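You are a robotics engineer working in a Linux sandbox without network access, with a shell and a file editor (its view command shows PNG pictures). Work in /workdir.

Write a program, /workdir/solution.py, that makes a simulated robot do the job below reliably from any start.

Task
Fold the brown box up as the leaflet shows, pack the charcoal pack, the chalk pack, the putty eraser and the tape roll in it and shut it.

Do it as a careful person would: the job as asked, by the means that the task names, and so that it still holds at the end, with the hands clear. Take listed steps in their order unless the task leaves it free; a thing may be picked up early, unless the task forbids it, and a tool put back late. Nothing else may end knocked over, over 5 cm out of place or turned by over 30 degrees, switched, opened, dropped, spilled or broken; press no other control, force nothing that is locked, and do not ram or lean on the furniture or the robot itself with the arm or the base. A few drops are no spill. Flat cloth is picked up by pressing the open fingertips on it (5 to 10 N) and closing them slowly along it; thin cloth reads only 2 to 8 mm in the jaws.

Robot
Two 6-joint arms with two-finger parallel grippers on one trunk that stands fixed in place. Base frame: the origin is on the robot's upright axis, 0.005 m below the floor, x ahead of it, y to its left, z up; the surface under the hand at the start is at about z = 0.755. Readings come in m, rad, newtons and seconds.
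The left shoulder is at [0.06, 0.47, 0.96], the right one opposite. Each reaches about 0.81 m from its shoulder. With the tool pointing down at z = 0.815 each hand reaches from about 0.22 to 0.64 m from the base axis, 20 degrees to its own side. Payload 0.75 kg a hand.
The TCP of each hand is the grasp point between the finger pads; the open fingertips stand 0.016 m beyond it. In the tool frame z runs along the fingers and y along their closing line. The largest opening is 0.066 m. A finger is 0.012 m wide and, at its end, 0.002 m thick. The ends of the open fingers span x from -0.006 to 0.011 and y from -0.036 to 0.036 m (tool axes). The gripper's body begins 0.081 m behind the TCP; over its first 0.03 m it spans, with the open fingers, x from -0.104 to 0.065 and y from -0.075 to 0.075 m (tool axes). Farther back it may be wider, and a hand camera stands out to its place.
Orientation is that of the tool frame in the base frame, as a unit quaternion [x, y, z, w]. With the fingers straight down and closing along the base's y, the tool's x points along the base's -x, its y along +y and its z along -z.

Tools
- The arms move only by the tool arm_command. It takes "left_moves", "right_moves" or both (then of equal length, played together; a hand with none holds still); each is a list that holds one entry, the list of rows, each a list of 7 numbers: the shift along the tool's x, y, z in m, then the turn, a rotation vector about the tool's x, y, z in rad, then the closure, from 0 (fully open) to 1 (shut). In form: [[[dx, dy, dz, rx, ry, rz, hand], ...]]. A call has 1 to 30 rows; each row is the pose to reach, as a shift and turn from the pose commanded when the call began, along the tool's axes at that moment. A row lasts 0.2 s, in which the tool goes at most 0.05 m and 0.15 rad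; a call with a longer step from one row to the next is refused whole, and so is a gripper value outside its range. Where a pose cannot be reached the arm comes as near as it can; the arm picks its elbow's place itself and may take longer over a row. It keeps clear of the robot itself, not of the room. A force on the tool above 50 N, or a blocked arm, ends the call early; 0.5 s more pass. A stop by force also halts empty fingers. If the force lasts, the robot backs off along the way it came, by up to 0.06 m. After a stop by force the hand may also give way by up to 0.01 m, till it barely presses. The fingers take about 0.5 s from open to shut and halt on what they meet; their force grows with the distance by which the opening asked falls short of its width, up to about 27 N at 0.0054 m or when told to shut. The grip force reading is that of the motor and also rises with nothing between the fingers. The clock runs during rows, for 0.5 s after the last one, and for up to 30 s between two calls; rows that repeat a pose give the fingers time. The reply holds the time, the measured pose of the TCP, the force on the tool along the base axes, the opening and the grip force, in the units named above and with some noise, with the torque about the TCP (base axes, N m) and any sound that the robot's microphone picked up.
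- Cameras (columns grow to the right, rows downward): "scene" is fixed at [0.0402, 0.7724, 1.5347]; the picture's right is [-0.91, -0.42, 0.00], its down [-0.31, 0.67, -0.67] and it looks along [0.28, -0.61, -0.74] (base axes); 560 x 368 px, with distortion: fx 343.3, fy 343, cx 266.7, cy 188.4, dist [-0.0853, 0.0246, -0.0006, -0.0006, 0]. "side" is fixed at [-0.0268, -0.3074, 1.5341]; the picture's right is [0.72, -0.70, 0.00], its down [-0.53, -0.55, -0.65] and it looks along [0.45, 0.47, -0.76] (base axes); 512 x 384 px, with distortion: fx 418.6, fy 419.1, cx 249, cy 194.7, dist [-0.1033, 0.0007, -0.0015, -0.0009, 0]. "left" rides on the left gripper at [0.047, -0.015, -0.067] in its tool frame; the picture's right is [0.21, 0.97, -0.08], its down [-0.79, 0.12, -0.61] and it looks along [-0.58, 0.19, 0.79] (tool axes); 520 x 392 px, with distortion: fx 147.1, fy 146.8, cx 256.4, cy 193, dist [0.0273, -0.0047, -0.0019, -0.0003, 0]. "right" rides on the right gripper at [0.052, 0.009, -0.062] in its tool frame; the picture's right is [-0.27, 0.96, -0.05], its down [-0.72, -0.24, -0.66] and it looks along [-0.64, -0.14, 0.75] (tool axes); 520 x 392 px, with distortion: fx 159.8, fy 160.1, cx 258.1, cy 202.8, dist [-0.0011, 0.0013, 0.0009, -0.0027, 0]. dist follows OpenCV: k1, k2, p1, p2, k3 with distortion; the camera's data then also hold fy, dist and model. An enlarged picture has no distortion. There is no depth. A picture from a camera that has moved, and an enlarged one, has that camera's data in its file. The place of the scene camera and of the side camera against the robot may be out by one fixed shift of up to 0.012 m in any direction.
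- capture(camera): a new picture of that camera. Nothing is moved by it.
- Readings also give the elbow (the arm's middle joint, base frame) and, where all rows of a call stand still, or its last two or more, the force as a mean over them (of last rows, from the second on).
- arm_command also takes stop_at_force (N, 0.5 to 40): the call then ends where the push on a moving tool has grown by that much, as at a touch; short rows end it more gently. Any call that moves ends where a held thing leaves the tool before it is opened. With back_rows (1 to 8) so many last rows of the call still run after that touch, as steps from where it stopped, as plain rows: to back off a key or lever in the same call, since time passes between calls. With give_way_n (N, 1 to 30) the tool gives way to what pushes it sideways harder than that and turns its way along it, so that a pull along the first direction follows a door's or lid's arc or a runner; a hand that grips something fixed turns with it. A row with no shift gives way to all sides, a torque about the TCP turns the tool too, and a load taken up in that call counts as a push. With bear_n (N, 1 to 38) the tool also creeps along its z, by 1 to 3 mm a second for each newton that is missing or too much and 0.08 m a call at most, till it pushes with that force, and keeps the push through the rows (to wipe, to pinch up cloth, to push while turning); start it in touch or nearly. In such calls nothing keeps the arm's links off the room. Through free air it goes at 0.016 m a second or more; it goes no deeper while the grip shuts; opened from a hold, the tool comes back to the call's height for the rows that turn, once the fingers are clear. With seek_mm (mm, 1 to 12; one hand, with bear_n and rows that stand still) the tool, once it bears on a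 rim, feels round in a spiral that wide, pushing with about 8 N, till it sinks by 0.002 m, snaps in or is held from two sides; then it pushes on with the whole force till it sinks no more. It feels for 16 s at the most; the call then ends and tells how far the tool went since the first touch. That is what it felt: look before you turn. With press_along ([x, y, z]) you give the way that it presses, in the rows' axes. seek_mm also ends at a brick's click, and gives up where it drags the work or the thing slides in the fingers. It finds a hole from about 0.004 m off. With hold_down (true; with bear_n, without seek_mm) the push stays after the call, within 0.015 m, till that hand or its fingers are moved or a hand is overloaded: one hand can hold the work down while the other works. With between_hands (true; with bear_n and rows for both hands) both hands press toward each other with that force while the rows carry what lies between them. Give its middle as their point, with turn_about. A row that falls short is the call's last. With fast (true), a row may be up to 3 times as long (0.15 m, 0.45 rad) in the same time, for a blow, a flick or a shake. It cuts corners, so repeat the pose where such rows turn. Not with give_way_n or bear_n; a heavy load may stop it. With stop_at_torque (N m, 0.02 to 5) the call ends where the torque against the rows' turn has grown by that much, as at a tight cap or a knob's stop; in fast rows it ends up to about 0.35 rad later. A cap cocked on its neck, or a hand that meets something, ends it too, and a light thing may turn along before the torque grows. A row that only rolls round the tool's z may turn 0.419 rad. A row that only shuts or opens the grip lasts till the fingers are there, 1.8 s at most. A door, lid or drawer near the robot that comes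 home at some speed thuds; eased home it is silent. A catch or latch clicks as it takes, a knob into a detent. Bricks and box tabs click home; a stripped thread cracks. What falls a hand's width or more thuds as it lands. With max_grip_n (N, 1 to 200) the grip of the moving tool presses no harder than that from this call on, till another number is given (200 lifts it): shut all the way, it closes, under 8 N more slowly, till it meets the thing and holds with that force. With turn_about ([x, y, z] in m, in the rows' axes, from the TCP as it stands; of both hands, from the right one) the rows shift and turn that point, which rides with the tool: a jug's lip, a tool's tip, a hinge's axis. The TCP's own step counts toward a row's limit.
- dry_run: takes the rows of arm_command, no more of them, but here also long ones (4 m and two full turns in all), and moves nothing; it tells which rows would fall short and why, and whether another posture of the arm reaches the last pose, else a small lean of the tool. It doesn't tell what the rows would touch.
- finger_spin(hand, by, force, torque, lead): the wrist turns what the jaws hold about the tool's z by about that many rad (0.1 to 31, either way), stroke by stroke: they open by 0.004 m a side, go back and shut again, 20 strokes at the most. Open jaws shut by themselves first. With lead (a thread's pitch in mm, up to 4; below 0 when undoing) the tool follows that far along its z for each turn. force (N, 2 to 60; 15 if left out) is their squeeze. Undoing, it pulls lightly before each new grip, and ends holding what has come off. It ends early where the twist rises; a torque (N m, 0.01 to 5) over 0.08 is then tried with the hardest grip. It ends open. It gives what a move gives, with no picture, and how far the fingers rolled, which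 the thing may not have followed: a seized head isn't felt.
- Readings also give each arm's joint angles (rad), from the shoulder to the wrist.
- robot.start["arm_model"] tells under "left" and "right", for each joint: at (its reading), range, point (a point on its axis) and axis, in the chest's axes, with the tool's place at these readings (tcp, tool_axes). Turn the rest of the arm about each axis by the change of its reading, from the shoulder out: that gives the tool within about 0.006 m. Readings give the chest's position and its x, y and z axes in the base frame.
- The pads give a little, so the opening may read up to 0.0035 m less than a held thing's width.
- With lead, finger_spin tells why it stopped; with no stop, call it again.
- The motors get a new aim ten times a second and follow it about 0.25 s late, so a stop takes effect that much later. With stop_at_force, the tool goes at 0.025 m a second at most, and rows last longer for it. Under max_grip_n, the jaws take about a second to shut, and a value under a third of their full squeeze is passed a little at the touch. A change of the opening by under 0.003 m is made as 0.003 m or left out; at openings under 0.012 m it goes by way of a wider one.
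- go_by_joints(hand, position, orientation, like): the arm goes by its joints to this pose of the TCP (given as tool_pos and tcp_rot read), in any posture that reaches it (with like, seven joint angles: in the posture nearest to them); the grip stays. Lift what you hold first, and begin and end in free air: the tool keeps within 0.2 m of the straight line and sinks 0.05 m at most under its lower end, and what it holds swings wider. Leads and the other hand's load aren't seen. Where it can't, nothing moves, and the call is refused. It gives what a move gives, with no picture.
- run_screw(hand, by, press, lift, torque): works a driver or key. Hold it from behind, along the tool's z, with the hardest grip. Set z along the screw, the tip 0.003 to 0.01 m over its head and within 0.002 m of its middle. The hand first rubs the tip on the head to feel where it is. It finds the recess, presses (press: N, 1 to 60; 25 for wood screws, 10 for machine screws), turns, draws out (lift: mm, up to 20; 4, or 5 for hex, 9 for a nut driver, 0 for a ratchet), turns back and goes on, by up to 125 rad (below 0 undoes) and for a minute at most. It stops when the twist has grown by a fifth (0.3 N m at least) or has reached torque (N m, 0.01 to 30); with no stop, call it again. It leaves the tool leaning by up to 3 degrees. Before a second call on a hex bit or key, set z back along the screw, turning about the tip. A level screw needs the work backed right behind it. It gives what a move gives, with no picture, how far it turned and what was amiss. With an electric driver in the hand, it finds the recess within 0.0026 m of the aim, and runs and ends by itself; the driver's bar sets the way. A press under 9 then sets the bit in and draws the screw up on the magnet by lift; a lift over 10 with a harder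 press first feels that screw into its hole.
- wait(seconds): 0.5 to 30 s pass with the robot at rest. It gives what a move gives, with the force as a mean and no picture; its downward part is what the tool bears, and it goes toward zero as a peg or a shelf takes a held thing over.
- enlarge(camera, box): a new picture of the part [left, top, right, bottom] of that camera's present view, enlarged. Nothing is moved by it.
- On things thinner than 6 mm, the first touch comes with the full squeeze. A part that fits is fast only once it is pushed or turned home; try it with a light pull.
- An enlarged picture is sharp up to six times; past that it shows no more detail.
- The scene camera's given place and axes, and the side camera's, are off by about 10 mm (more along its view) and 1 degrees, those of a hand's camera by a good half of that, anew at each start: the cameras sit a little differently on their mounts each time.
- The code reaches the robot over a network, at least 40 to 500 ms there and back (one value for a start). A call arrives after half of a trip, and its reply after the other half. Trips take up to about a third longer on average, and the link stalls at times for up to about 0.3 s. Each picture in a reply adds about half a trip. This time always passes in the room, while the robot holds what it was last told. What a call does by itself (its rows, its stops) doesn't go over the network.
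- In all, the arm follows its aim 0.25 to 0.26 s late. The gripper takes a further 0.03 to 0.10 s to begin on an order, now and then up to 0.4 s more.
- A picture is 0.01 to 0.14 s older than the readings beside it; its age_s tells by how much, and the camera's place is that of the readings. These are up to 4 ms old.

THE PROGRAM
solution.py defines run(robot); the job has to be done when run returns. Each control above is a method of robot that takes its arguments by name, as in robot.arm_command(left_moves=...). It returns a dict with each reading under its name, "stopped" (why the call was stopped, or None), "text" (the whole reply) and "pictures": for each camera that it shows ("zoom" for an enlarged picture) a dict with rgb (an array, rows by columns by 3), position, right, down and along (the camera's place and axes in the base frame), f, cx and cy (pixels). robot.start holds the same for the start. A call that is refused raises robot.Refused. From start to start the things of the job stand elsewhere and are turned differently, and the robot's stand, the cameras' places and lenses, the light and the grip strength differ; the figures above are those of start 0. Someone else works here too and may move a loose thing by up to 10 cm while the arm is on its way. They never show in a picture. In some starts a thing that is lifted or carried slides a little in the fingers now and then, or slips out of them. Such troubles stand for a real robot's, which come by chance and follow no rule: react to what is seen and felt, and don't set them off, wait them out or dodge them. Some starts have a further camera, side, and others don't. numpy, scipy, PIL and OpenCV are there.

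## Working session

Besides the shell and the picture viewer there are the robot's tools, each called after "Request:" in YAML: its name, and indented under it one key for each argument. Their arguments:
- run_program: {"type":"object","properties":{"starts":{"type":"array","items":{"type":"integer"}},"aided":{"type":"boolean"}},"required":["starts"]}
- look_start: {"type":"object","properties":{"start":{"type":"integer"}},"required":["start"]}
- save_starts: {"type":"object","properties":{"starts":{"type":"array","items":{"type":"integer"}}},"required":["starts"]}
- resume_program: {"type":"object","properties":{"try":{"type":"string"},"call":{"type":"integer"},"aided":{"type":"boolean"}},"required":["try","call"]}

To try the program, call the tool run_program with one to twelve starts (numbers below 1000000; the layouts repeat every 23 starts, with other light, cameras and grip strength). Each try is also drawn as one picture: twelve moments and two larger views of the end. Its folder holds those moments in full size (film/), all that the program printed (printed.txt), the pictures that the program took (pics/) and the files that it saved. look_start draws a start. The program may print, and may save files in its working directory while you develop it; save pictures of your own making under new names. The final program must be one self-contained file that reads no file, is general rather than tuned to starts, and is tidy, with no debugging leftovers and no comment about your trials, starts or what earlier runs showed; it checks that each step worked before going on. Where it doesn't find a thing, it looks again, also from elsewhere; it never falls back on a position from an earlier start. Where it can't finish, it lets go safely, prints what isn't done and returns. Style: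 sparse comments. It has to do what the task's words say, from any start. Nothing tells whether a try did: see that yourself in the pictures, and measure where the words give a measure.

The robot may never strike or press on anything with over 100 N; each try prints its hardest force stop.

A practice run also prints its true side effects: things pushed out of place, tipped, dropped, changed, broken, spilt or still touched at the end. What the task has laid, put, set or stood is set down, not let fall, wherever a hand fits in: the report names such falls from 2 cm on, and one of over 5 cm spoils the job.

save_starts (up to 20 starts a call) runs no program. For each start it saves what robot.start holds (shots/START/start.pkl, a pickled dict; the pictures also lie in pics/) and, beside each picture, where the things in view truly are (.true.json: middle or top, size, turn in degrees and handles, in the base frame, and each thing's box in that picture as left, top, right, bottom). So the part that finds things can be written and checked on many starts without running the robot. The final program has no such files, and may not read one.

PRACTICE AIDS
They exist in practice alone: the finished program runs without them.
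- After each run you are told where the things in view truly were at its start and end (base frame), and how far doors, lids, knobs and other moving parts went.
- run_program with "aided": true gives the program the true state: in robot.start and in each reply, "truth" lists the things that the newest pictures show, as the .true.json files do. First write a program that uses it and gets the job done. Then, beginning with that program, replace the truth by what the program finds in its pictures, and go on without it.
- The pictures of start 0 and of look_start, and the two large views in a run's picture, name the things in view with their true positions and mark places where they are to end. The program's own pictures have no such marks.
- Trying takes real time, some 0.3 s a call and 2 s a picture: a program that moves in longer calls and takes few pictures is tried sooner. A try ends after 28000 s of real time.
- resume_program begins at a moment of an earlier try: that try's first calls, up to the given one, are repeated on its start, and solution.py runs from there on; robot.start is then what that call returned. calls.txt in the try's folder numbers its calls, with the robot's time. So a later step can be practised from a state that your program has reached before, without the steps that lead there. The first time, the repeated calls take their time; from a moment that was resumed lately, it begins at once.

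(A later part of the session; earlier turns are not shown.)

```bash
cd /workdir && cat src/arm.py src/plan.py
```

```text
class Trouble(Exception):
    pass


class Stopped(Trouble):
    pass


class OutOfReach(Trouble):
    pass


def small(x):
    return pose(rot(x[3:6]), x[:3])


FULL_GAP = 65.9 * MM
TIP = np.array([2.5, 0, 16]) * MM


class Arm:
    """Plans in true poses. Sag and friction of the soft joints are fed forward."""
    SAG = np.array([0, 3.15, 1.8, 17, 12, 0]) * 1e-3
    DRY = np.array([2.9, 9.5, 8, 3.4, 4.6, 4.2]) * 1e-3
    LOADED = np.array([0, 1.4, 0, 0, 0, 0]) * 1e-3
    STIFFNESS = np.array([43, 265, 227, 78, 37, 10.4])

    def __init__(self, name, start):
        self.name = name
        self.kin = Kinematics(start['arm_model'][name], start['chest position'])
        self.offsets, self.mount = np.zeros(6), np.zeros(6)
        self.way, self.trim = np.zeros(6), np.zeros(6)
        self.shoulder_bias, self.preload, self.push = np.zeros(2), np.zeros(6), np.zeros(3)
        self.command = self.aim = None
        self.take(start)
        self.gap = self.opening

    def take(self, reply):
        n = self.name
        self.read = pose(Rotation.from_quat(reply[n + '_tcp_rot']).as_matrix(), reply[n + '_tool_pos'])
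        self.q = np.delete(reply[n + '_joint angles'], 2)
        self.opening = reply[n + '_opening']
        self.force = np.array(reply[n + '_ft_force'])

    def correction(self, q):
        return self.kin.forward(q + self.offsets) @ inv(self.kin.forward(q))

    @property
    def tool(self):
        return self.correction(self.q) @ self.read

    @property
    def goal(self):
        return self.kin.forward(self.aim)

    def blockers(self):
        """Spheres that cover what the arm hides from a camera."""
        T, _, joints = self.kin.chain(self.q + self.offsets)
        hand = [(2.5 - 0.08 * d, f * (self.opening / MM / 2 + 0.3 * d + 1), 16 - d, 5 + 0.28 * d) for d in range(2, 75, 6) for f in (-1, 1)]
        hand = np.array(hand + [(0, y, -100, 30) for y in (-50, 0, 50)] + [(-85, 0, -112, 35), (52, 0, -78, 18), (0, 0, -150, 42)]) * MM
        links = [(*(a + (b - a) * s), 0.045) for a, b in zip(joints[1:3], joints[2:4]) for s in np.linspace(0, 1, 7)]
        return np.vstack([np.c_[apply(T, hand[:, :3]), hand[:, 3]], links])

    def gravity(self, q):
        T, axes, points = self.kin.chain(q)
        torque = np.zeros(6)
        for mass, p, n in ((0.79, 0.3 * points[1] + 0.7 * points[2], 2), (0.73, 0.38 * points[2] + 0.62 * points[3], 3),
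                           (0.75, points[3] + 0.075 * T[:3, 2], 6)):
            torque[:n] += np.sum(np.cross(p - points[:n], -9.81 * mass * EZ) * axes[:n], 1)
        return torque

    def solve(self, T):
        if self.kin.margin(T) <= 0:
            raise OutOfReach(f'the {self.name} hand cannot reach {np.round(T[:3, 3], 3)}')
        return self.kin.inverse(T)

    def step_to(self, q, push):
        dq = (q - self.aim) / 0.0006
        torque = self.kin.jacobian(q).T @ np.r_[push, np.cross(self.kin.forward(q)[:3, :3] @ TIP, push)]
        preload = torque / self.STIFFNESS
        self.way = np.clip(self.way + dq + (preload - self.preload) / 0.004, -1, 1)
        self.aim, self.preload, self.push = q, preload, push
        g = self.gravity(q)
        lag = self.SAG * g - self.way * (self.DRY + self.LOADED * np.abs(g - torque))
        lag[1] += self.shoulder_bias @ [1, self.way[1]]
        T = self.kin.forward(q - self.offsets - lag + preload)
        return pose(rot(self.trim[3:]) @ T[:3, :3], T[:3, 3] + self.trim[:3])

    def halted(self):
        q = self.kin.inverse(self.read)
        self.command = self.kin.forward(q - self.SAG * self.gravity(q))

    def error(self):
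        goal, tool = self.goal, self.tool
        return np.r_[goal[:3, 3] - tool[:3, 3], rotvec(goal[:3, :3] @ tool[:3, :3].T)]


class Rig:
    def __init__(self, robot):
        self.robot = robot
        self.left, self.right = Arm('left', robot.start), Arm('right', robot.start)
        self.arms = {'left': self.left, 'right': self.right}
        self.heard = ''

    def take(self, reply):
        for arm in self.arms.values():
            arm.take(reply)
        self.heard += reply['text']

    def anchor(self, arm, T):
        reply = self.robot.go_by_joints(hand=arm.name, position=T[:3, 3].tolist(),
                                        orientation=Rotation.from_matrix(T[:3, :3]).as_quat().tolist())
        self.take(reply)
        arm.command, arm.aim = T, arm.q + arm.offsets
        arm.way, arm.trim = np.zeros(6), np.zeros(6)

    def play(self, tracks, **options):
        """tracks: per arm, equally many (joint angles, finger gap, push)."""
        rows = {arm: [] for arm in tracks}
        last = {arm: arm.command for arm in tracks}
        for steps in zip(*tracks.values()):
            aims = {arm: (arm.step_to(q, push), gap) for arm, (q, gap, push) in zip(tracks, steps)}
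            moves = [inv(last[arm]) @ T for arm, (T, _) in aims.items()]
            n = 1 + int(max(max(np.linalg.norm(D[:3, 3]) / 0.048, np.linalg.norm(rotvec(D[:3, :3])) / 0.145) for D in moves))
            for arm, (T, gap) in aims.items():
                rows[arm] += [(blend(last[arm], T, (i + 1) / n), gap) for i in range(n)]
                last[arm] = T
        done, total = 0, len(next(iter(rows.values())))
        while done < total:
            part = range(done, min(done + 30, total))
            moves = {}
            for arm in tracks:
                steps = [(inv(arm.command) @ rows[arm][i][0], rows[arm][i][1]) for i in part]
                moves[arm.name + '_moves'] = [[[*D[:3, 3].tolist(), *rotvec(D[:3, :3]).tolist(), float(np.clip(1 - gap / FULL_GAP, 0, 1))]
                                               for D, gap in steps]]
                arm.command, arm.gap = rows[arm][part[-1]]
            reply = self.robot.arm_command(**moves, **options)
            self.take(reply)
            if 'out of reach' in reply['text']:
                for arm in tracks:
                    arm.halted()
                raise Stopped('a hand fell short of its path')
            if not reply['stopped']:
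                done += len(part)
                continue
            for arm in tracks:
                arm.halted()
            if 'held thing' not in reply['stopped']:
                raise Stopped(reply['stopped'])
            done += int(re.search(r'row (\d+)', reply['stopped']).group(1))
            done = min(done, total - 1)

    def line(self, arm, poses, gap=None, step=10 * MM, rest=0, push=(0, 0, 0)):
        track, A, now, push = [], arm.goal, arm.gap, np.array(push, float)
        gaps = gap if np.ndim(gap) else [arm.gap if gap is None else gap] * len(poses)
        for B, g in zip(poses, gaps):
            D = inv(A) @ B
            n = 1 + int(max(np.linalg.norm(D[:3, 3]) / step, np.linalg.norm(rotvec(D[:3, :3])) / min(0.12, 15 * step)))
            track += [(arm.solve(blend(A, B, (i + 1) / n)), now + (g - now) * (i + 1) / n, push) for i in range(n)]
            A, now = B, g
        return track + track[-1:] * rest

    def move(self, arm, poses, gap=None, step=10 * MM, rest=0, push=(0, 0, 0), **options):
        self.play({arm: self.line(arm, poses, gap, step, rest, push)}, **options)

    def swing(self, arm, postures, gap=None):
        track, q0 = [], arm.aim
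        for q1 in postures:
            if q1 is q0 and track:
                continue
            shift = np.linalg.norm((arm.kin.forward(q1) - arm.kin.forward(q0))[:3, 3])
            n = 1 + int(max(np.linalg.norm(q1 - q0) / 0.13, shift / 0.035))
            track += [(q0 + (q1 - q0) * (i + 1) / n, arm.gap if gap is None else gap, np.zeros(3)) for i in range(n)]
            q0, swept = q1, abs(q1[1] - q0[1])
        arm.trim = np.zeros(6)
        self.play({arm: track + track[-1:] * 2})
        if swept > 0.05:
            miss = -arm.error()[2] / arm.kin.jacobian(arm.q)[2, 1]
            arm.shoulder_bias += 0.2 * np.clip(miss, -0.008, 0.008) * np.array([1, arm.way[1]])

    def pause(self, arm):
        self.play({arm: [(arm.aim, arm.gap, arm.push)] * 2})

    def nudge(self, arm, twist):
        J = arm.kin.jacobian(arm.aim)
        dq = J.T @ np.linalg.solve(J @ J.T + 1e-5 * np.eye(6), twist)
        arm.way = np.clip(arm.way + dq / 0.0006, -1, 1)
        arm.trim += twist
        self.pause(arm)

    def settle(self, arm, tolerance=0.8 * MM, axes=(1, 1, 1), tries=3):
        for _ in range(tries):
            e = arm.error()[:3] * axes
            if np.abs(e).max() < tolerance:
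                break
            self.nudge(arm, np.r_[np.clip(e, -0.01, 0.01), 0, 0, 0])


def hand_pose(tip, closing, lean=(0, 0, 0), finger=0, gap=0.0):
    """Tool pose with a fingertip (0: their middle) at tip. The jaws close along closing; the wrist leans toward lean by its length."""
    y = unit([closing[0], closing[1], 0])
    R = rot(np.cross(EZ, lean)) @ np.c_[np.cross(y, -EZ), y, -EZ]
    return pose(R, tip - R @ (TIP + EY * finger * gap / 2))


def hand_spheres():
    """x, y, z, radius in the tool frame, and how far each moves along y with the finger gap."""
    spheres = []
    for depth, r in ((1, 1), (8, 2.5), (17, 4), (28, 6), (42, 8), (58, 11), (76, 15)):
        for x in (r - np.clip(2.3 + 0.384 * depth, 6, 28), np.clip(7.3 + 0.23 * depth, 11, 23) - r):
            spheres += [(x, f * (0.123 * depth + r), 16 - depth, r, f * 500) for f in (-1, 1)]
    spheres += [(x, y, -96, 16, 0) for x in (-16, 16) for y in (-60, -36, -12, 12, 36, 60)]
    spheres += [(-52, 0, -108, 20, 0), (-90, 0, -112, 31, 0), (52, 0, -73, 17, 0)] + [(0, 0, z, 38, 0) for z in (-135, -168, -200)]
    return np.array(spheres) * MM


SPHERES = hand_spheres()
FINGER_ENDS, FINGERS = 12, 28
TRUNK_FRONT, TRUNK_TOP = 0.19, 0.86


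def solid_distance(frames, low, high, points):
    local = (points - frames[:, None, :3, 3]) @ frames[:, :3, :3]
    return np.linalg.norm(np.maximum(np.maximum(low[:, None] - local, local - high[:, None]), 0), axis=2).min(0)


def raised(T, height):
    return pose(None, EZ * height * MM) @ T


def backed(T, distance):
    return T @ pose(None, -EZ * distance * MM)


class Mover:
    """Moves the arms clear of the table, the trunk, the box, the things and each other."""

    def __init__(self, robot):
        self.rig = Rig(robot)
        self.left, self.right = self.rig.left, self.rig.right
        self.box = self.board = None
        self.things = {}
        self.far_limit = 0.63
        self.chance = np.random.default_rng(0)

    def other(self, arm):
        return self.right if arm is self.left else self.left

    @property
    def table(self):
        return self.box.T[2, 3] - HALF_CARD

    @staticmethod
    def shape(arm, q, gap):
        T, _, joints = arm.kin.chain(q)
        hand = apply(T, SPHERES[:, :3] + np.outer(SPHERES[:, 4] * gap, EY))
        forearm = joints[3] + np.outer(np.linspace(0.1, 1, 8), joints[2] - joints[3])
        return np.vstack([hand, forearm]), np.r_[SPHERES[:, 3], np.full(8, 0.046)]

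    def clearance_test(self, arm, touching=False, box=None, beside=None):
        """Gives the least distance of a posture from all obstacles. When touching, the fingers may meet box and table."""
        other = self.other(arm)
        there, radii = map(np.concatenate, zip(*[self.shape(other, q, FULL_GAP) for q in beside or [other.aim]]))
        frames = (box or self.box).frames()
        solids = [*self.things.values(), self.board or Thing(pose(), np.zeros(3))]
        things, sizes = np.array([t.T for t in solids]), np.array([t.size for t in solids]) / 2
        ends, fingers = (FINGER_ENDS, FINGERS) if touching else (0, 0)

        def clearance(q, gap):
            P, r = self.shape(arm, q, gap)
            height = P[:, 2] - self.table
            return min((height - r)[ends:].min() + 0.01 * touching,
                       (np.hypot(np.maximum(P[:, 0] - TRUNK_FRONT, 0), np.maximum(P[:, 2] - TRUNK_TOP, 0)) - r).min(),
                       (self.far_limit + 0.25 * height - P[:, 0] - r).min(),
                       (np.linalg.norm(P[:, None] - there, axis=2) - r[:, None] - radii).min() - 0.012,
                       (solid_distance(frames, PANEL_LOW, PANEL_HIGH, P[fingers:]) - r[fingers:]).min(),
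                       (solid_distance(things, -sizes, sizes, P[ends:]) - r[ends:]).min())
        return clearance

    def ease(self, arm, poses, gap, clearance):
        """1 if the arm gets through these poses with room to spare, below 0 if it does not."""
        score, last = 1.0, None
        for T in poses:
            margin = arm.kin.margin(T)
            if margin < 0.08:
                return -1.0
            q = arm.kin.inverse(T)
            if last is not None and np.abs(q - last).max() > 1.6:
                return -1.0
            score, last = min(score, (margin - 0.08) / 0.25, clearance(q, gap) / 0.012), q
        return score

    def ranked(self, arm, options, poses_of, gap=FULL_GAP, box=None, beside=None, touching=True):
        """options: (cost, option). Yields those whose poses the arm gets through, cheap and easy ones first."""
        clearance = self.clearance_test(arm, touching, box, beside)
        found = []
        for cost, option in sorted(options, key=lambda o: o[0]):
            while found and found[-1][0] >= 1 - cost:
                yield found.pop()[1]
            score = self.ease(arm, poses_of(option), gap, clearance)
            if score > 0:
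                found = sorted(found + [(score - cost, option)], key=lambda o: o[0])
        yield from (option for _, option in reversed(found))

    def choose(self, arm, *args, **keys):
        for option in self.ranked(arm, *args, **keys):
            return option
        raise OutOfReach(f'no posture of the {arm.name} arm suits this step')

    def choose_both(self, arm, options, poses_of, other_options, other_poses_of, meanwhile=slice(None), box=None):
        """An option for each arm such that the other one keeps clear of this one's poses."""
        for option in self.ranked(arm, options, poses_of, 25 * MM, box):
            beside = [arm.solve(T) for T in poses_of(option)[meanwhile]]
            for second in self.ranked(self.other(arm), other_options, other_poses_of, 0, box, beside):
                return option, second
        raise OutOfReach('the hands are in each other\'s way')

    def home(self, arm):
        return hand_pose(arm.kin.shoulder + [0.2, 0.17 * arm.kin.sense, 0.13], EY)

    def travel(self, arm, T, gap=None):
        gap = arm.gap if gap is None else gap
        clearance, wide = self.clearance_test(arm), max(gap, arm.gap)
        q0, q1 = arm.aim, arm.solve(T)
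        needed = min(0.02, clearance(q0, wide) - 0.002, clearance(q1, wide) - 0.002)

        def free(a, b):
            n = 2 + int(np.linalg.norm((b - a) * [1, 1, 1, 0.5, 0.5, 0.3]) / 0.03)
            return all(clearance(a + (b - a) * i / n, wide) >= needed for i in range(n, 0, -1))

        def detours(X):
            poses = [raised(X, max(0, self.table + level - X[2, 3]) / MM) for level in (0.08, 0.13, 0.2, 0.3)] + [backed(X, 60), self.home(arm)]
            poses += [shifted(raised(X, 60), self.chance.normal(0, 1, 6) * np.repeat([0.05, 0.25], 3) * (1 + i / 60)) for i in range(90)]
            return (arm.kin.inverse(X) for X in poses if arm.kin.margin(X) > 0.03)

        if free(q0, q1):
            return self.rig.swing(arm, [q1], gap)
        outward, inward = [q0], [q1]
        for a, b in zip(detours(arm.goal), detours(T)):
            pairs = []
            if free(q0, a):
                pairs, outward = [(a, q) for q in inward[:12]], outward + [a]
            if free(q1, b):
                pairs, inward = pairs + [(q, b) for q in outward[:12]], inward + [b]
            for pair in pairs:
                if free(*pair):
                    return self.rig.swing(arm, [*pair, q1], gap)
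        raise OutOfReach(f'the {arm.name} arm finds no free way')

    def park(self, arm):
        self.travel(arm, self.home(arm), FULL_GAP)

    def approach(self, arm, T, gap, distance=55, short=8):
        self.travel(arm, raised(T, distance), gap)
        self.rig.move(arm, [raised(T, short)])
        self.rig.settle(arm, axes=(1, 1, 0.5))
        self.rig.move(arm, [T], step=3 * MM)

    def touch(self, arm, T):
        """Feels down for the surface near this pose; gives the arm's readings for the lowest point of the fingertips."""
        self.approach(arm, raised(T, 8), 0, 45, 6)
        free = arm.error()[2]
        for height in np.arange(5.5, -15, -2.5):
            self.rig.move(arm, [raised(T, height)])
            if free - arm.error()[2] > 3.5 * MM:
                break
        corners = apply(arm.read, np.array([(x, y, 16) for x in (-6, 11) for y in (-2, 2)]) * MM)
        found = arm, arm.q, corners[apply(arm.correction(arm.q), corners)[:, 2].argmin()]
        self.rise(arm, 50)
        return found

    def rise(self, arm, height=60):
        self.rig.move(arm, [raised(arm.goal, height)])

    @staticmethod
    def toward_shoulder(arm, point):
        return unit((arm.kin.shoulder - point) * [1, 1, 0])

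    def leaning(self, arm, tip, turn=0.0, least=0.0, way=None):
        """Fingertips at tip, the wrist leaning toward the shoulder as little as the reach allows; turn rolls the hand."""
        way = self.toward_shoulder(arm, tip) if way is None else way
        for lean in np.arange(least, 76, 1.5):
            R = hand_pose(tip, np.cross(way, EZ), way * lean * DEG)[:3, :3] @ rot(EZ * turn * DEG)
            T = pose(R, tip - R @ TIP)
            if np.linalg.norm(T[:3, 3] - R[:, 2] * arm.kin.HAND - arm.kin.shoulder) < 0.586:
                break
        return T
```

```bash
cd /workdir && cat src/box.py src/things.py src/dev.py src/e3.py build.py t1.py
```

```text
class Camera:
    def __init__(self, picture):
        self.rgb = np.ascontiguousarray(picture['rgb'], np.uint8)
        u, _, vt = np.linalg.svd(np.c_[picture['right'], picture['down'], picture['along']])
        self.T = pose(u @ vt, picture['position'])
        self.focal = np.array([picture['f'], picture.get('fy', picture['f'])], float)
        self.centre = np.array([picture['cx'], picture['cy']], float)
        self.dist = np.array(picture.get('dist', np.zeros(5)), float)
        r = np.linspace(0, 2.5, 251)
        slope = np.gradient(r * (1 + self.dist[0] * r ** 2 + self.dist[1] * r ** 4 + self.dist[4] * r ** 6), r)
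        self.limit = r[np.argmax(np.r_[slope[:-1] < 0.55, True])] ** 2
        self.log = np.log(cv2.GaussianBlur(self.rgb.astype(np.float32), (0, 0), 0.8) + 25)

    def project(self, points):
        d = (np.asarray(points, float) - self.T[:3, 3]) @ self.T[:3, :3]
        depth = np.maximum(d[..., 2], 1e-4)
        x, y = d[..., 0] / depth, d[..., 1] / depth
        k1, k2, p1, p2, k3 = self.dist
        r2 = x * x + y * y
        c = np.minimum(r2, self.limit)
        gain = 1 + c * (k1 + c * (k2 + c * k3)) + np.minimum(r2 - c, 1)
        fade = c / np.maximum(r2, 1e-12)
        return np.stack([x * gain + fade * (2 * p1 * x * y + p2 * (r2 + 2 * x * x)),
                         y * gain + fade * (p1 * (r2 + 2 * y * y) + 2 * p2 * x * y)], -1) * self.focal + self.centre

    def edge(self, points, across, along):
        px = self.project(points)
        normal = units(self.project(points + 1e-4 * along) - px)[:, ::-1] * [1, -1]
        return px, normal * np.sign(np.sum(normal * (self.project(points + 1e-4 * across) - px), 1))[:, None]

    def rays(self, px):
        K = np.array([[self.focal[0], 0, self.centre[0]], [0, self.focal[1], self.centre[1]], [0, 0, 1]])
        xy = cv2.undistortPoints(np.asarray(px, float).reshape(-1, 1, 2), K, self.dist).reshape(-1, 2)
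        return np.c_[xy, np.ones(len(xy))] @ self.T[:3, :3].T

    def inside(self, px, border=2):
        h, w = self.rgb.shape[:2]
        return (px[..., 0] > border) & (px[..., 1] > border) & (px[..., 0] < w - 1 - border) & (px[..., 1] < h - 1 - border)


def sample(image, px):
    flat = np.clip(px.reshape(-1, px.shape[-2], 2), -1e4, 1e4).astype(np.float32)
    out = cv2.remap(image, flat[..., 0], flat[..., 1], cv2.INTER_LINEAR, borderMode=cv2.BORDER_REPLICATE)
    return out.reshape(px.shape[:-1] + image.shape[2:])


def mirrored(half):
    return half + [(-u, v) for u, v in half[::-1]]


def die_cut():
    """Panels of the blank in mm: parent, a point on the crease, its axis, outline. u runs across, v toward the lid."""
    panels = {
        'base': (None, (0, 0), EX, mirrored([(91.5, -96.5), (91.5, 96.5)])),
        'front': ('base', (0, -96.5), -EX, mirrored([(93, -141.5), (93, -96.5)])),
        'top': ('front', (0, -141.5), -EX, mirrored([(89, -148.5), (89, -141.5)])),
        'inner': ('top', (0, -148.5), -EX, mirrored([(33.5, -192), (35.5, -195), (65, -195), (67, -192), (86, -192), (89, -148.5)])),
        'back': ('base', (0, 96.5), EX, mirrored([(91.5, 96.5), (91.5, 141.5)])),
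        'lid': ('back', (0, 141.5), EX, mirrored([(87.5, 141.5), (87.5, 324)])),
        'flap': ('lid', (0, 324), EX, mirrored([(81.5, 324), (70, 360)])),
    }
    for s in (-1, 1):
        for name, parent, point, axis, outline in (
                ('side', 'base', (91.5, 0), -s * EY, [(91.5, -93.3), (136.5, -93.3), (136.5, 93.3), (91.5, 93.3)]),
                ('front ear', ('side', s), (114, -93.3), -EX, [(95, -151.5), (125, -151.5), (134.5, -131), (134.5, -93.3), (95, -93.3)]),
                ('back ear', ('side', s), (114, 93.3), EX, [(95, 93.3), (134.5, 93.3), (134.5, 125), (124.5, 145), (95, 145)]),
                ('wing', 'lid', (87.5, 230), -s * EY, [(87.5, 147.5), (96.5, 150), (105.5, 157.5), (114.5, 170), (123.5, 187.5), (123.5, 303), (87.5, 317)])):
            panels[name, s] = (parent, (s * point[0], point[1]), axis, [(s * u, v) for u, v in outline][::s])
    return {k: (p, np.r_[c, 0] * MM, a, np.array(o) * MM) for k, (p, c, a, o) in panels.items()}


PANELS = die_cut()
NAMES = list(PANELS)
HALF_CARD = 1.5 * MM
PANEL_LOW = np.array([np.r_[PANELS[n][3].min(0), -HALF_CARD] for n in NAMES])
PANEL_HIGH = np.array([np.r_[PANELS[n][3].max(0), HALF_CARD] for n in NAMES])
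CHART_ORIGIN, CHART_STEP = np.array([-0.16, -0.22]), 0.25 * MM


def panel_chart():
    chart = np.zeros((2400, 1280), np.uint8)
    for i, name in enumerate(NAMES):
        cv2.fillPoly(chart, [np.round((PANELS[name][3] - CHART_ORIGIN) / CHART_STEP).astype(np.int32)], i + 1)
    return chart


CHART = panel_chart()


def panel_at(uv):
    i = np.clip(np.round((uv - CHART_ORIGIN) / CHART_STEP), 0, [1279, 2399]).astype(int)
    return CHART[i[..., 1], i[..., 0]].astype(int) - 1


def panel_edges(spacing=3 * MM):
    """Points on all edges: panel, place, outward and lengthwise direction, and if the edge is the panel's crease."""
    rows = []
    for i, (parent, _, _, outline) in enumerate(PANELS.values()):
        for a, b in zip(outline, np.roll(outline, -1, 0)):
            along = unit(b - a)
            out = np.array([along[1], -along[0]])
            n = int(np.linalg.norm(b - a) / spacing)
            for p in a + np.outer((np.arange(n) + 0.5) / max(n, 1), b - a):
                beyond = panel_at(p + 0.8 * MM * out)
                if beyond < 0 or NAMES[beyond] == parent:
                    rows.append([i, *p, 0, *out, 0, *along, 0, beyond >= 0])
    rows = np.array(rows)
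    return rows[:, 0].astype(int), rows[:, 1:4], rows[:, 4:7], rows[:, 7:10], rows[:, 10] > 0


EDGE_PANEL, EDGE_POINT, EDGE_OUT, EDGE_ALONG, EDGE_CREASE = panel_edges()
Edges = namedtuple('Edges', 'part local px normal backed')


def placed(frames, points):
    return np.einsum('nij,nj->ni', frames[:, :3, :3], points) + frames[:, :3, 3]


def units(vectors):
    return vectors / (np.linalg.norm(vectors, axis=-1, keepdims=True) + 1e-12)


class Box:
    """Pose of the base panel and the angle of each crease in degrees."""

    def __init__(self, T, angles=None):
        self.T = T
        self.angles = dict.fromkeys(NAMES, 0.0) | (angles or {})

    def bent(self, angles):
        return Box(self.T, self.angles | angles)

    def frames(self):
        out = {None: self.T}
        for name, (parent, point, axis, _) in PANELS.items():
            out[name] = out[parent] @ turn_about(point, axis * self.angles[name] * DEG)
        return np.array([out[n] for n in NAMES])

    def point(self, name, u, v, w=0):
        return apply(self.frames()[NAMES.index(name)], np.array([u, v, w]) * MM)

    def crease(self, name, along=0.0):
        """Frame on a crease: x into the parent panel, z out of its inner face; the panel folds about +y."""
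        parent, point, axis, _ = PANELS[name]
        return self.frames()[NAMES.index(parent)] @ pose(np.c_[np.cross(axis, EZ), axis, EZ], point + np.abs(axis) * along * MM)

    def crossings(self, eye, points, frames, level=0.0):
        """Per panel, where the line from the eye through each point meets it: 1 at the point, inf for a miss."""
        R = frames[:, :3, :3]
        origin = np.einsum('pi,pij->pj', eye - frames[:, :3, 3], R)[:, None]
        way = (points - eye) @ R
        t = (level - origin[..., 2]) / np.where(np.abs(way[..., 2]) < 1e-9, 1e-9, way[..., 2])
        hit = panel_at(origin[..., :2] + t[..., None] * way[..., :2]) == np.arange(len(R))[:, None]
        return np.where(hit & (t > 0), t, np.inf)

    def rims(self, eye, chosen=slice(None)):
        """Edge points that the eye sees: panel, place on it, place in the room, outward step, if card lies behind."""
        frames, part = self.frames(), EDGE_PANEL[chosen]
        F = frames[part]
        P = placed(F, EDGE_POINT[chosen])
        out, along = (np.einsum('nij,nj->ni', F[:, :3, :3], d[chosen]) for d in (EDGE_OUT, EDGE_ALONG))
        across = units(np.cross(P - eye, along))
        across *= np.where(np.sum(across * out, 1) < 0, -1, 1)[:, None]
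        own = np.einsum('nji,nj->ni', F[:, :3, :3], across)
        local = EDGE_POINT[chosen] + HALF_CARD * np.where(EDGE_CREASE[chosen, None], own, np.sign(own) * EZ)
        P = placed(F, local)
        probe = P + 0.7 * MM * across
        t = np.minimum(self.crossings(eye, probe, frames, HALF_CARD), self.crossings(eye, probe, frames, -HALF_CARD))
        t[part, np.arange(len(part))] = np.inf
        seen = t.min(0) > 1
        backed = np.isfinite(self.crossings(eye, P[seen] + 6 * MM * across[seen], frames).min(0))
        return part[seen], local[seen], P[seen], across[seen], along[seen], backed

    def contour(self, cam, chosen=slice(None)):
        part, local, P, across, along, backed = self.rims(cam.T[:3, 3], chosen)
        px, normal = cam.edge(P, across, along)
        return Edges(*(a[cam.inside(px, 6)] for a in (part, local, px, normal, backed)))


class Thing:
    def __init__(self, T, size):
        self.T, self.size = T, np.array(size, float)


def grid(low, high, step, z):
    return np.stack(np.meshgrid(np.arange(low[0], high[0], step), np.arange(low[1], high[1], step), [z]), -1)[:, :, 0]


def colours(view, points):
    """Log colours at the points, relative to the table's white, and which of the points are in sight."""
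    log, seen = sample(view.log, view.project(points)), view.sees(points)
    if seen.sum() < 50:
        return log, seen & False
    low, high = np.percentile(log[seen].min(1), (80, 97))
    white = np.median(log[seen & (log.min(2) >= low) & (log.min(2) <= high)], 0)
    return log - white, seen


def vote(views, points, measure):
    total, weight = np.zeros((2,) + points.shape[:2])
    for view in views:
        log, seen = colours(view, points)
        total += seen * measure(*np.moveaxis(log, 2, 0))
        weight += seen
    return (total / np.maximum(weight, 1)).astype(np.float32)


def find_board(views, box):
    centre = box.T[:3, 3]
    points = grid((0.15, centre[1] - 0.56), (0.76, centre[1] - 0.1), 3 * MM, centre[2] + 6 * MM)
    green = vote(views, points, lambda r, g, b: (g - r > 0.13) & (g - b > 0) & (g < -0.3)) > 0.45
    green = ndimage.binary_opening(green, iterations=2)
    labels, count = ndimage.label(ndimage.binary_dilation(green, iterations=10))
    if count == 0:
        return None
    green &= labels == 1 + np.argmax(ndimage.sum(green, labels, range(1, count + 1)))
    middle, size, angle = cv2.minAreaRect(points[green][:, :2].astype(np.float32))
    return Thing(pose(rot(EZ * angle * DEG), [*middle, centre[2] + 2.5 * MM]), np.r_[np.add(size, 3 * MM), 8 * MM])


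def find_table_edge(views, box):
    """The table's near edge as x = a + b * y."""
    centre, step = box.T[:3, 3], 4 * MM
    best = (0.0, (centre[0] - 0.12, 0.0))
    for slope in np.arange(-0.3, 0.301, 0.02):
        points = grid((0.14, centre[1] - 0.3), (centre[0] - 0.09, centre[1] + 0.36), step, centre[2] - HALF_CARD)[::3]
        points[..., 0] += slope * (points[..., 1] - centre[1])
        blue = vote(views, points, lambda r, g, b: np.maximum(b - 2 * np.abs(r - b), -0.9))
        rise = np.clip(blue[:, 3:] - blue[:, :-3], -0.1, 0.3).mean(0)
        score = rise * (1 + 0.03 * np.arange(len(rise)))
        if score.max() > best[0]:
            best = score.max(), (0.14 + (score.argmax() + 1.5) * step - slope * centre[1], slope)
    return best[1]

import pickle, base64, zlib, io, os, re
from PIL import Image
np.set_printoptions(suppress=True, linewidth=200, precision=1)
import builtins
def print(*a):
    with open('log.txt', 'a') as f: builtins.print(*a, file=f)
def tip(J, a, f=-1): return apply(inv(J.box.T) @ a.tool, TIP + EY * f * a.opening / 2) * 1000
def brief(J, a, tag='', f=-1):
    print(f"#{J.rig.robot.n} {tag} {tip(J,a,f).round(1).tolist()} F{(J.box.T[:3,:3].T@a.force).round().astype(int).tolist()} o{a.opening*1000:.1f} {J.rig.robot.state()}".replace(', ', ','))
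SHORT = {'left side': ('side', -1), 'right side': ('side', 1), 'left front ear': ('front ear', -1), 'right front ear': ('front ear', 1),
         'front wall': 'front', 'wall top': 'top', 'inner wall': 'inner', 'left back ear': ('back ear', -1), 'right back ear': ('back ear', 1),
         'back wall': 'back', 'lid': 'lid', 'left lid wing': ('wing', -1), 'right lid wing': ('wing', 1), 'lid flap': 'flap'}
def abbr(k):
    return k if isinstance(k, str) else ''.join(w[0] for w in k[0].split()) + '-+'[k[1] > 0]
def fmt(angles):
    return ' '.join(f'{abbr(k)}={v:.0f}' for k, v in angles.items() if abs(v) > 1.5)
class Spy:
    def __init__(s, robot):
        s.r = robot; s.start = robot.start; s.Refused = robot.Refused; s.n = 0; s.th = {}; s.ang = {}; s.fresh = {}; s.k = 0; s.shown = {}; s.rec = []; s.J = None; s.take(robot.start)
    def take(s, r):
        s.fresh = {}
        for t in r.get('truth', []):
            s.th[t['name']] = t
            if 'moves' in t and t['name'][10:] in SHORT: s.ang[SHORT[t['name'][10:]]] = s.fresh[SHORT[t['name'][10:]]] = t['now']
    def box(s):
        b = s.th['brown box']; return Box(pose(rot(EZ * b['yaw'] * DEG), b['centre']), dict(s.ang))
    def state(s):
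        b = s.th.get('brown box')
        if not b: return ''
        return f"box {[round(x*1000) for x in b['centre']]} {b['yaw']:.0f} t{b['tilt']} " + s.changed()
    def changed(s):
        new = {k: s.fresh[k] for k in NAMES if k in s.fresh and abs(s.fresh[k] - s.shown.get(k, 0)) > 1.5}; s.shown.update(new)
        return ' '.join(f'{abbr(k)}={v:.0f}' for k, v in new.items())
    def __getattr__(s, name):
        def f(**k):
            s.n += 1
            r = getattr(s.r, name)(**k); s.take(r)
            s.last = r
            if s.J and name == 'arm_command':
                s.rec.append((s.n, {a.name: a.command for a in s.J.rig.arms.values()}, {x: y for x, y in r.items() if x not in ('pictures', 'truth', 'text')}))
                if s.n % 5 == 0: pickle.dump(s.rec, open('rec.pkl', 'wb'))
            odd = [l for l in r['text'].split('\n') if not re.match(r'(left_|right_|chest|time_s|taken|left joints|right joints|[\d.]+ times|every row)', l)]
            if odd: print(f'  #{s.n} !', ' | '.join(odd)[:300])
            return r
        return f
def note(J, tag=''):
    r = J.rig
    o = ' '.join(f"{a.name[0]}: e{(J.box.T[:3,:3].T@a.error()[:3]*1000).round().astype(int).tolist()} fz{a.force[2]:.0f} o{a.opening*1000:.1f}" for a in r.arms.values() if a.aim is not None and a.tool[2,3]<J.box.T[2,3]+0.29)
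    print(f'#{r.robot.n} {tag} {o} | {r.robot.state()}'.replace(', ', ','))
def snap(J, tag, P=None, half=0.16, cams=('scene', 'side')):
    spy = J.rig.robot
    for cam in cams:
        if cam in ('left', 'right'):
            p = spy.capture(camera=cam)['pictures'][cam]
        elif cam in J.fixed:
            c = J.fixed[cam]; Q = J.box.T[:3, 3] + 0.03 * EZ if P is None else P
            x, y = c.project(Q); h = half / np.linalg.norm(Q - c.T[:3, 3]) * c.focal[0]
            H, W = c.rgb.shape[:2]
            p = spy.enlarge(camera=cam, box=[max(0, int(x - h)), max(0, int(y - h * .7)), min(W, int(x + h)), min(H, int(y + h * .7))])['pictures']['zoom']
        else: continue
        Image.fromarray(p['rgb']).save(f's{spy.n:03d}_{tag}_{cam}.png')
def checkpoint(J, tag):
    spy = J.rig.robot; J.rig.robot = None; J.rig.heard = ''
    import copy
    K = copy.deepcopy(J); J.rig.robot = spy
    for c in K.fixed.values():
        for a, v in list(vars(c).items()):
            if isinstance(v, np.ndarray) and v.size > 1e4: setattr(c, a, np.zeros(v.shape[:2] + (0,)))
    open(f'ck_{tag}.txt', 'w').write(base64.b64encode(zlib.compress(pickle.dumps(Packer.pack(K)))).decode() + f' {spy.n}')
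    print(f'CHECKPOINT {tag} call {spy.n}')
class Packer:
    @staticmethod
    def pack(o):
        f = io.BytesIO()
        class P(pickle.Pickler):
            def persistent_id(s, x):
                return x.__name__ if isinstance(x, type) and globals().get(x.__name__) is x and x.__module__ == Packer.__module__ else None
        P(f).dump(o); return f.getvalue()
    @staticmethod
    def unpack(b):
        class U(pickle.Unpickler):
            def persistent_load(s, n): return globals()[n]
        return U(io.BytesIO(b)).load()
def restore(spy):
    b, n = CHECK.split()
    J = Packer.unpack(pickle.loads(zlib.decompress(base64.b64decode(b)))); J.rig.robot = spy; spy.n = int(n); spy.J = J
    return J
Mover.chance = np.random.default_rng(0)
def overlay(view, box, name):
    im = view.rgb.copy()
    _, _, px, _, bk = box.contour(view)
    for p, b in zip(px, bk): im[int(round(p[1])), int(round(p[0]))] = (255, 0, 255) if b else (0, 255, 0)
    Image.fromarray(im).save(name)
def run(robot):
    import traceback
    spy = Spy(robot)
    J = restore(spy) if CHECK else Job(spy)
    spy.J = J
    try: experiment(J, J.rig, J.rig.left, J.rig.right, spy)
    except Exception: print(traceback.format_exc()[-700:])
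    pickle.dump(spy.rec, open('rec.pkl', 'wb'))
    checkpoint(J, 'end')
ITEMS = {'charcoal pack': 'charcoal pack', 'chalk pack': 'chalk pack', 'putty eraser': 'putty eraser', 'tape roll': 'tape roll'}
def true_things(J):
    spy = J.rig.robot
    J.things = {k: Thing(J.frame @ pose(rot(EZ * spy.th[k]['yaw'] * DEG), spy.th[k]['centre']), np.array(spy.th[k]['size'])) for k in ITEMS if k in spy.th}
def dump_views(J, views, name, **more):
    import copy
    vs = [copy.copy(v) for v in views]
    for v in vs: v.log = None
    open(name, 'wb').write(Packer.pack(dict(views=vs, th=dict(J.rig.robot.th), frame=J.frame, board=J.board, **more)))
real_look, real_survey = Job.look, Job.survey
USE_TRUTH = True
def dev_survey(J):
    spy = J.rig.robot; views = real_survey(J); J.frame = pose()
    if spy.th:
        J.frame = J.box.T @ inv(spy.box().T)
        if USE_TRUTH: true_things(J)
    print(f"#{spy.n} SURVEY", (J.box.T[:3,3]*1000).round(), 'off', ((J.box.T[:3,3]-spy.box().T[:3,3])*1000).round() if spy.th else '', 'agree', round(agreement(views, J.box), 2), 'edge', [round(x,2) for x in J.edge], 'board', (J.board.T[:2,3]*1000).round(), (J.board.size*1000).round())
    dump_views(J, views, 'survey.pkl', box=J.box)
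    return views
def dev_look(J, creases, *a, **k):
    spy = J.rig.robot; guess = J.box.bent({n: x[0] for n, x in creases.items()}); spy.ang = {}
    views = real_look(J, creases, *a, **k); est = J.box
    if not spy.th:
        print(f"#{spy.n} LOOK {(est.T[:2,3]*1000).round().astype(int).tolist()} {rotvec(est.T[:3,:3])[2]/DEG:.0f} a{agreement(views, est):.2f} " + fmt({n: est.angles[n] for n in creases}))
        dump_views(J, views, f'look{spy.n:04d}.pkl', guess=guess, creases=creases, true=None)
        return views
    true = Box(J.frame @ spy.box().T, guess.angles | spy.ang); true.T[2, 3] = est.T[2, 3]
    dump_views(J, views, f'look{spy.n:04d}.pkl', guess=guess, creases=creases, true=true)
    D = inv(true.T) @ est.T
    print(f"#{spy.n} LOOK {(true.T[:2,3]*1000).round().astype(int).tolist()} {spy.th['brown box']['yaw']:.0f} d{(D[:2,3]*1000).round().astype(int).tolist()} a{agreement(views, est):.2f} ".replace(', ', ',')
          + ' '.join(f'{abbr(n)}={true.angles[n]:.0f}({est.angles[n]-true.angles[n]:+.0f})' for n in NAMES if n in creases or abs(true.angles[n] - est.angles[n]) > 4))
    if USE_TRUTH:
        J.box = Box(est.T if np.linalg.norm(D[:2, 3]) < 0.004 else true.T, true.angles); true_things(J)
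    return views
Job.look, Job.survey = dev_look, dev_survey
def traced(J):
    play = Rig.play
    def f(s, tracks, **k):
        import sys
        fr = sys._getframe(1)
        while fr.f_code.co_name in ('move', 'swing', 'nudge', 'settle', 'pause', 'follow'): fr = fr.f_back
        try: play(s, tracks, **k)
        finally:
            if fr.f_code.co_name not in QUIET:
                for a in tracks: brief(J, a, f"{fr.f_code.co_name}:{fr.f_lineno-fr.f_code.co_firstlineno} {a.name[0]} e{(J.box.T[:3,:3].T@a.error()[:3]*1000).round().astype(int).tolist()} g{s.robot.last[a.name+'_grip_force']:.0f}", 0)
    Rig.play = f
QUIET = {'travel', 'approach', 'rise'}
def rewind(J, rec, n):
    """set the arms' state to that after call n of an earlier try"""
    _, cmds, reply = [r for r in rec if r[0] == n][0]
    for a in J.rig.arms.values():
        a.take(reply); a.command = cmds[a.name]; a.aim = a.q + a.offsets; a.trim = np.zeros(6); a.gap = a.opening
    J.rig.robot.n = n
def closeup(J, cam, P, half, tag):
    spy = J.rig.robot
    c = J.fixed[cam] if cam in J.fixed else J.snapshot(J.rig.arms[cam])
    x, y = c.project(P); h = half / np.linalg.norm(P - c.T[:3, 3]) * c.focal[0]; H, W = c.rgb.shape[:2]
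    if cam not in J.fixed: Image.fromarray(c.rgb).save(f's{spy.n:03d}_{tag}_{cam}.png')
    try: p = spy.enlarge(camera=cam, box=[max(0, int(x - h)), max(0, int(y - h * .7)), min(W, int(x + h)), min(H, int(y + h * .7))])['pictures']['zoom']
    except spy.Refused: return
    Image.fromarray(p['rgb']).save(f's{spy.n:03d}_{tag}_{cam}.png')
def chain(J):
    a = J.rig.robot.ang; b = Box(pose(), dict(a))
    p = b.point('inner', 50, -195) * 1000
    return f"({a['front']},{a['top']},{a['inner']}) tab x{p[1]+96.5:.2f} z{p[2]:.2f}"
def experiment(J,rig,L,R,spy):
    traced(J)
    J.shut(); J.dwell(20); snap(J,'end',J.at(0,30,50),0.2)
import sys,glob,pickle,os
# build.py exp.py [checkpoint file [call]]
parts=[l.strip() for l in open('src/ORDER')]
s=''.join(open(f'src/{p}.py').read() for p in parts)
if len(sys.argv)>1:
    s+=open('src/dev.py').read()
    s+='\nCHECK=%r\n'%(open(glob.glob(sys.argv[2])[0]).read() if len(sys.argv)>2 else None)
    if len(sys.argv)>3:
        rec=[r for r in pickle.load(open(os.path.dirname(glob.glob(sys.argv[2])[0])+'/rec.pkl','rb')) if r[0]==int(sys.argv[3])]
        s+='REC=pickle.loads(%r)\n'%pickle.dumps(rec)
    s+=open(sys.argv[1]).read()
open('solution.py','w').write(s)
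compile(s,'solution.py','exec')
exec(open('off.py').read())
import traceback,time
from multiprocessing import Pool
def one(n):
    J=layout(n); t=time.time(); msg='ok'
    try:
        J.raise_sides()
        for s in (-1,1): J.turn_ear(('front ear',s))
        J.raise_front(); J.crease_inner(); J.lock_front()
        for s in (-1,1): J.turn_ear(('back ear',s))
        J.raise_back()
        for s in (-1,1): J.start_wing(('wing',s))
        for s in (-1,1): J.fold_flat(('wing',s),162,(20,50,-10))
        J.fold_flat('flap',166,(0,30,-30))
    except Trouble as e: msg=str(e)+' '+' '.join(f'{f.name}:{f.lineno}' for f in traceback.extract_tb(e.__traceback__)[1:])
    return f"{n} {J.box.T[:2,3].round(3)} {rotvec(J.box.T[:3,:3])[2]/DEG:.0f} {msg} {J.rig.robot.n} {J.rig.robot.rows} {time.time()-t:.0f}s"
R=Pool(2).map(one,[int(x) for x in sys.argv[1:]] or range(20))
for r in R:
    if ' ok ' not in r or len(R)<5: print(r)
print(sum(' ok ' in r for r in R),'ok;',R[0])
```

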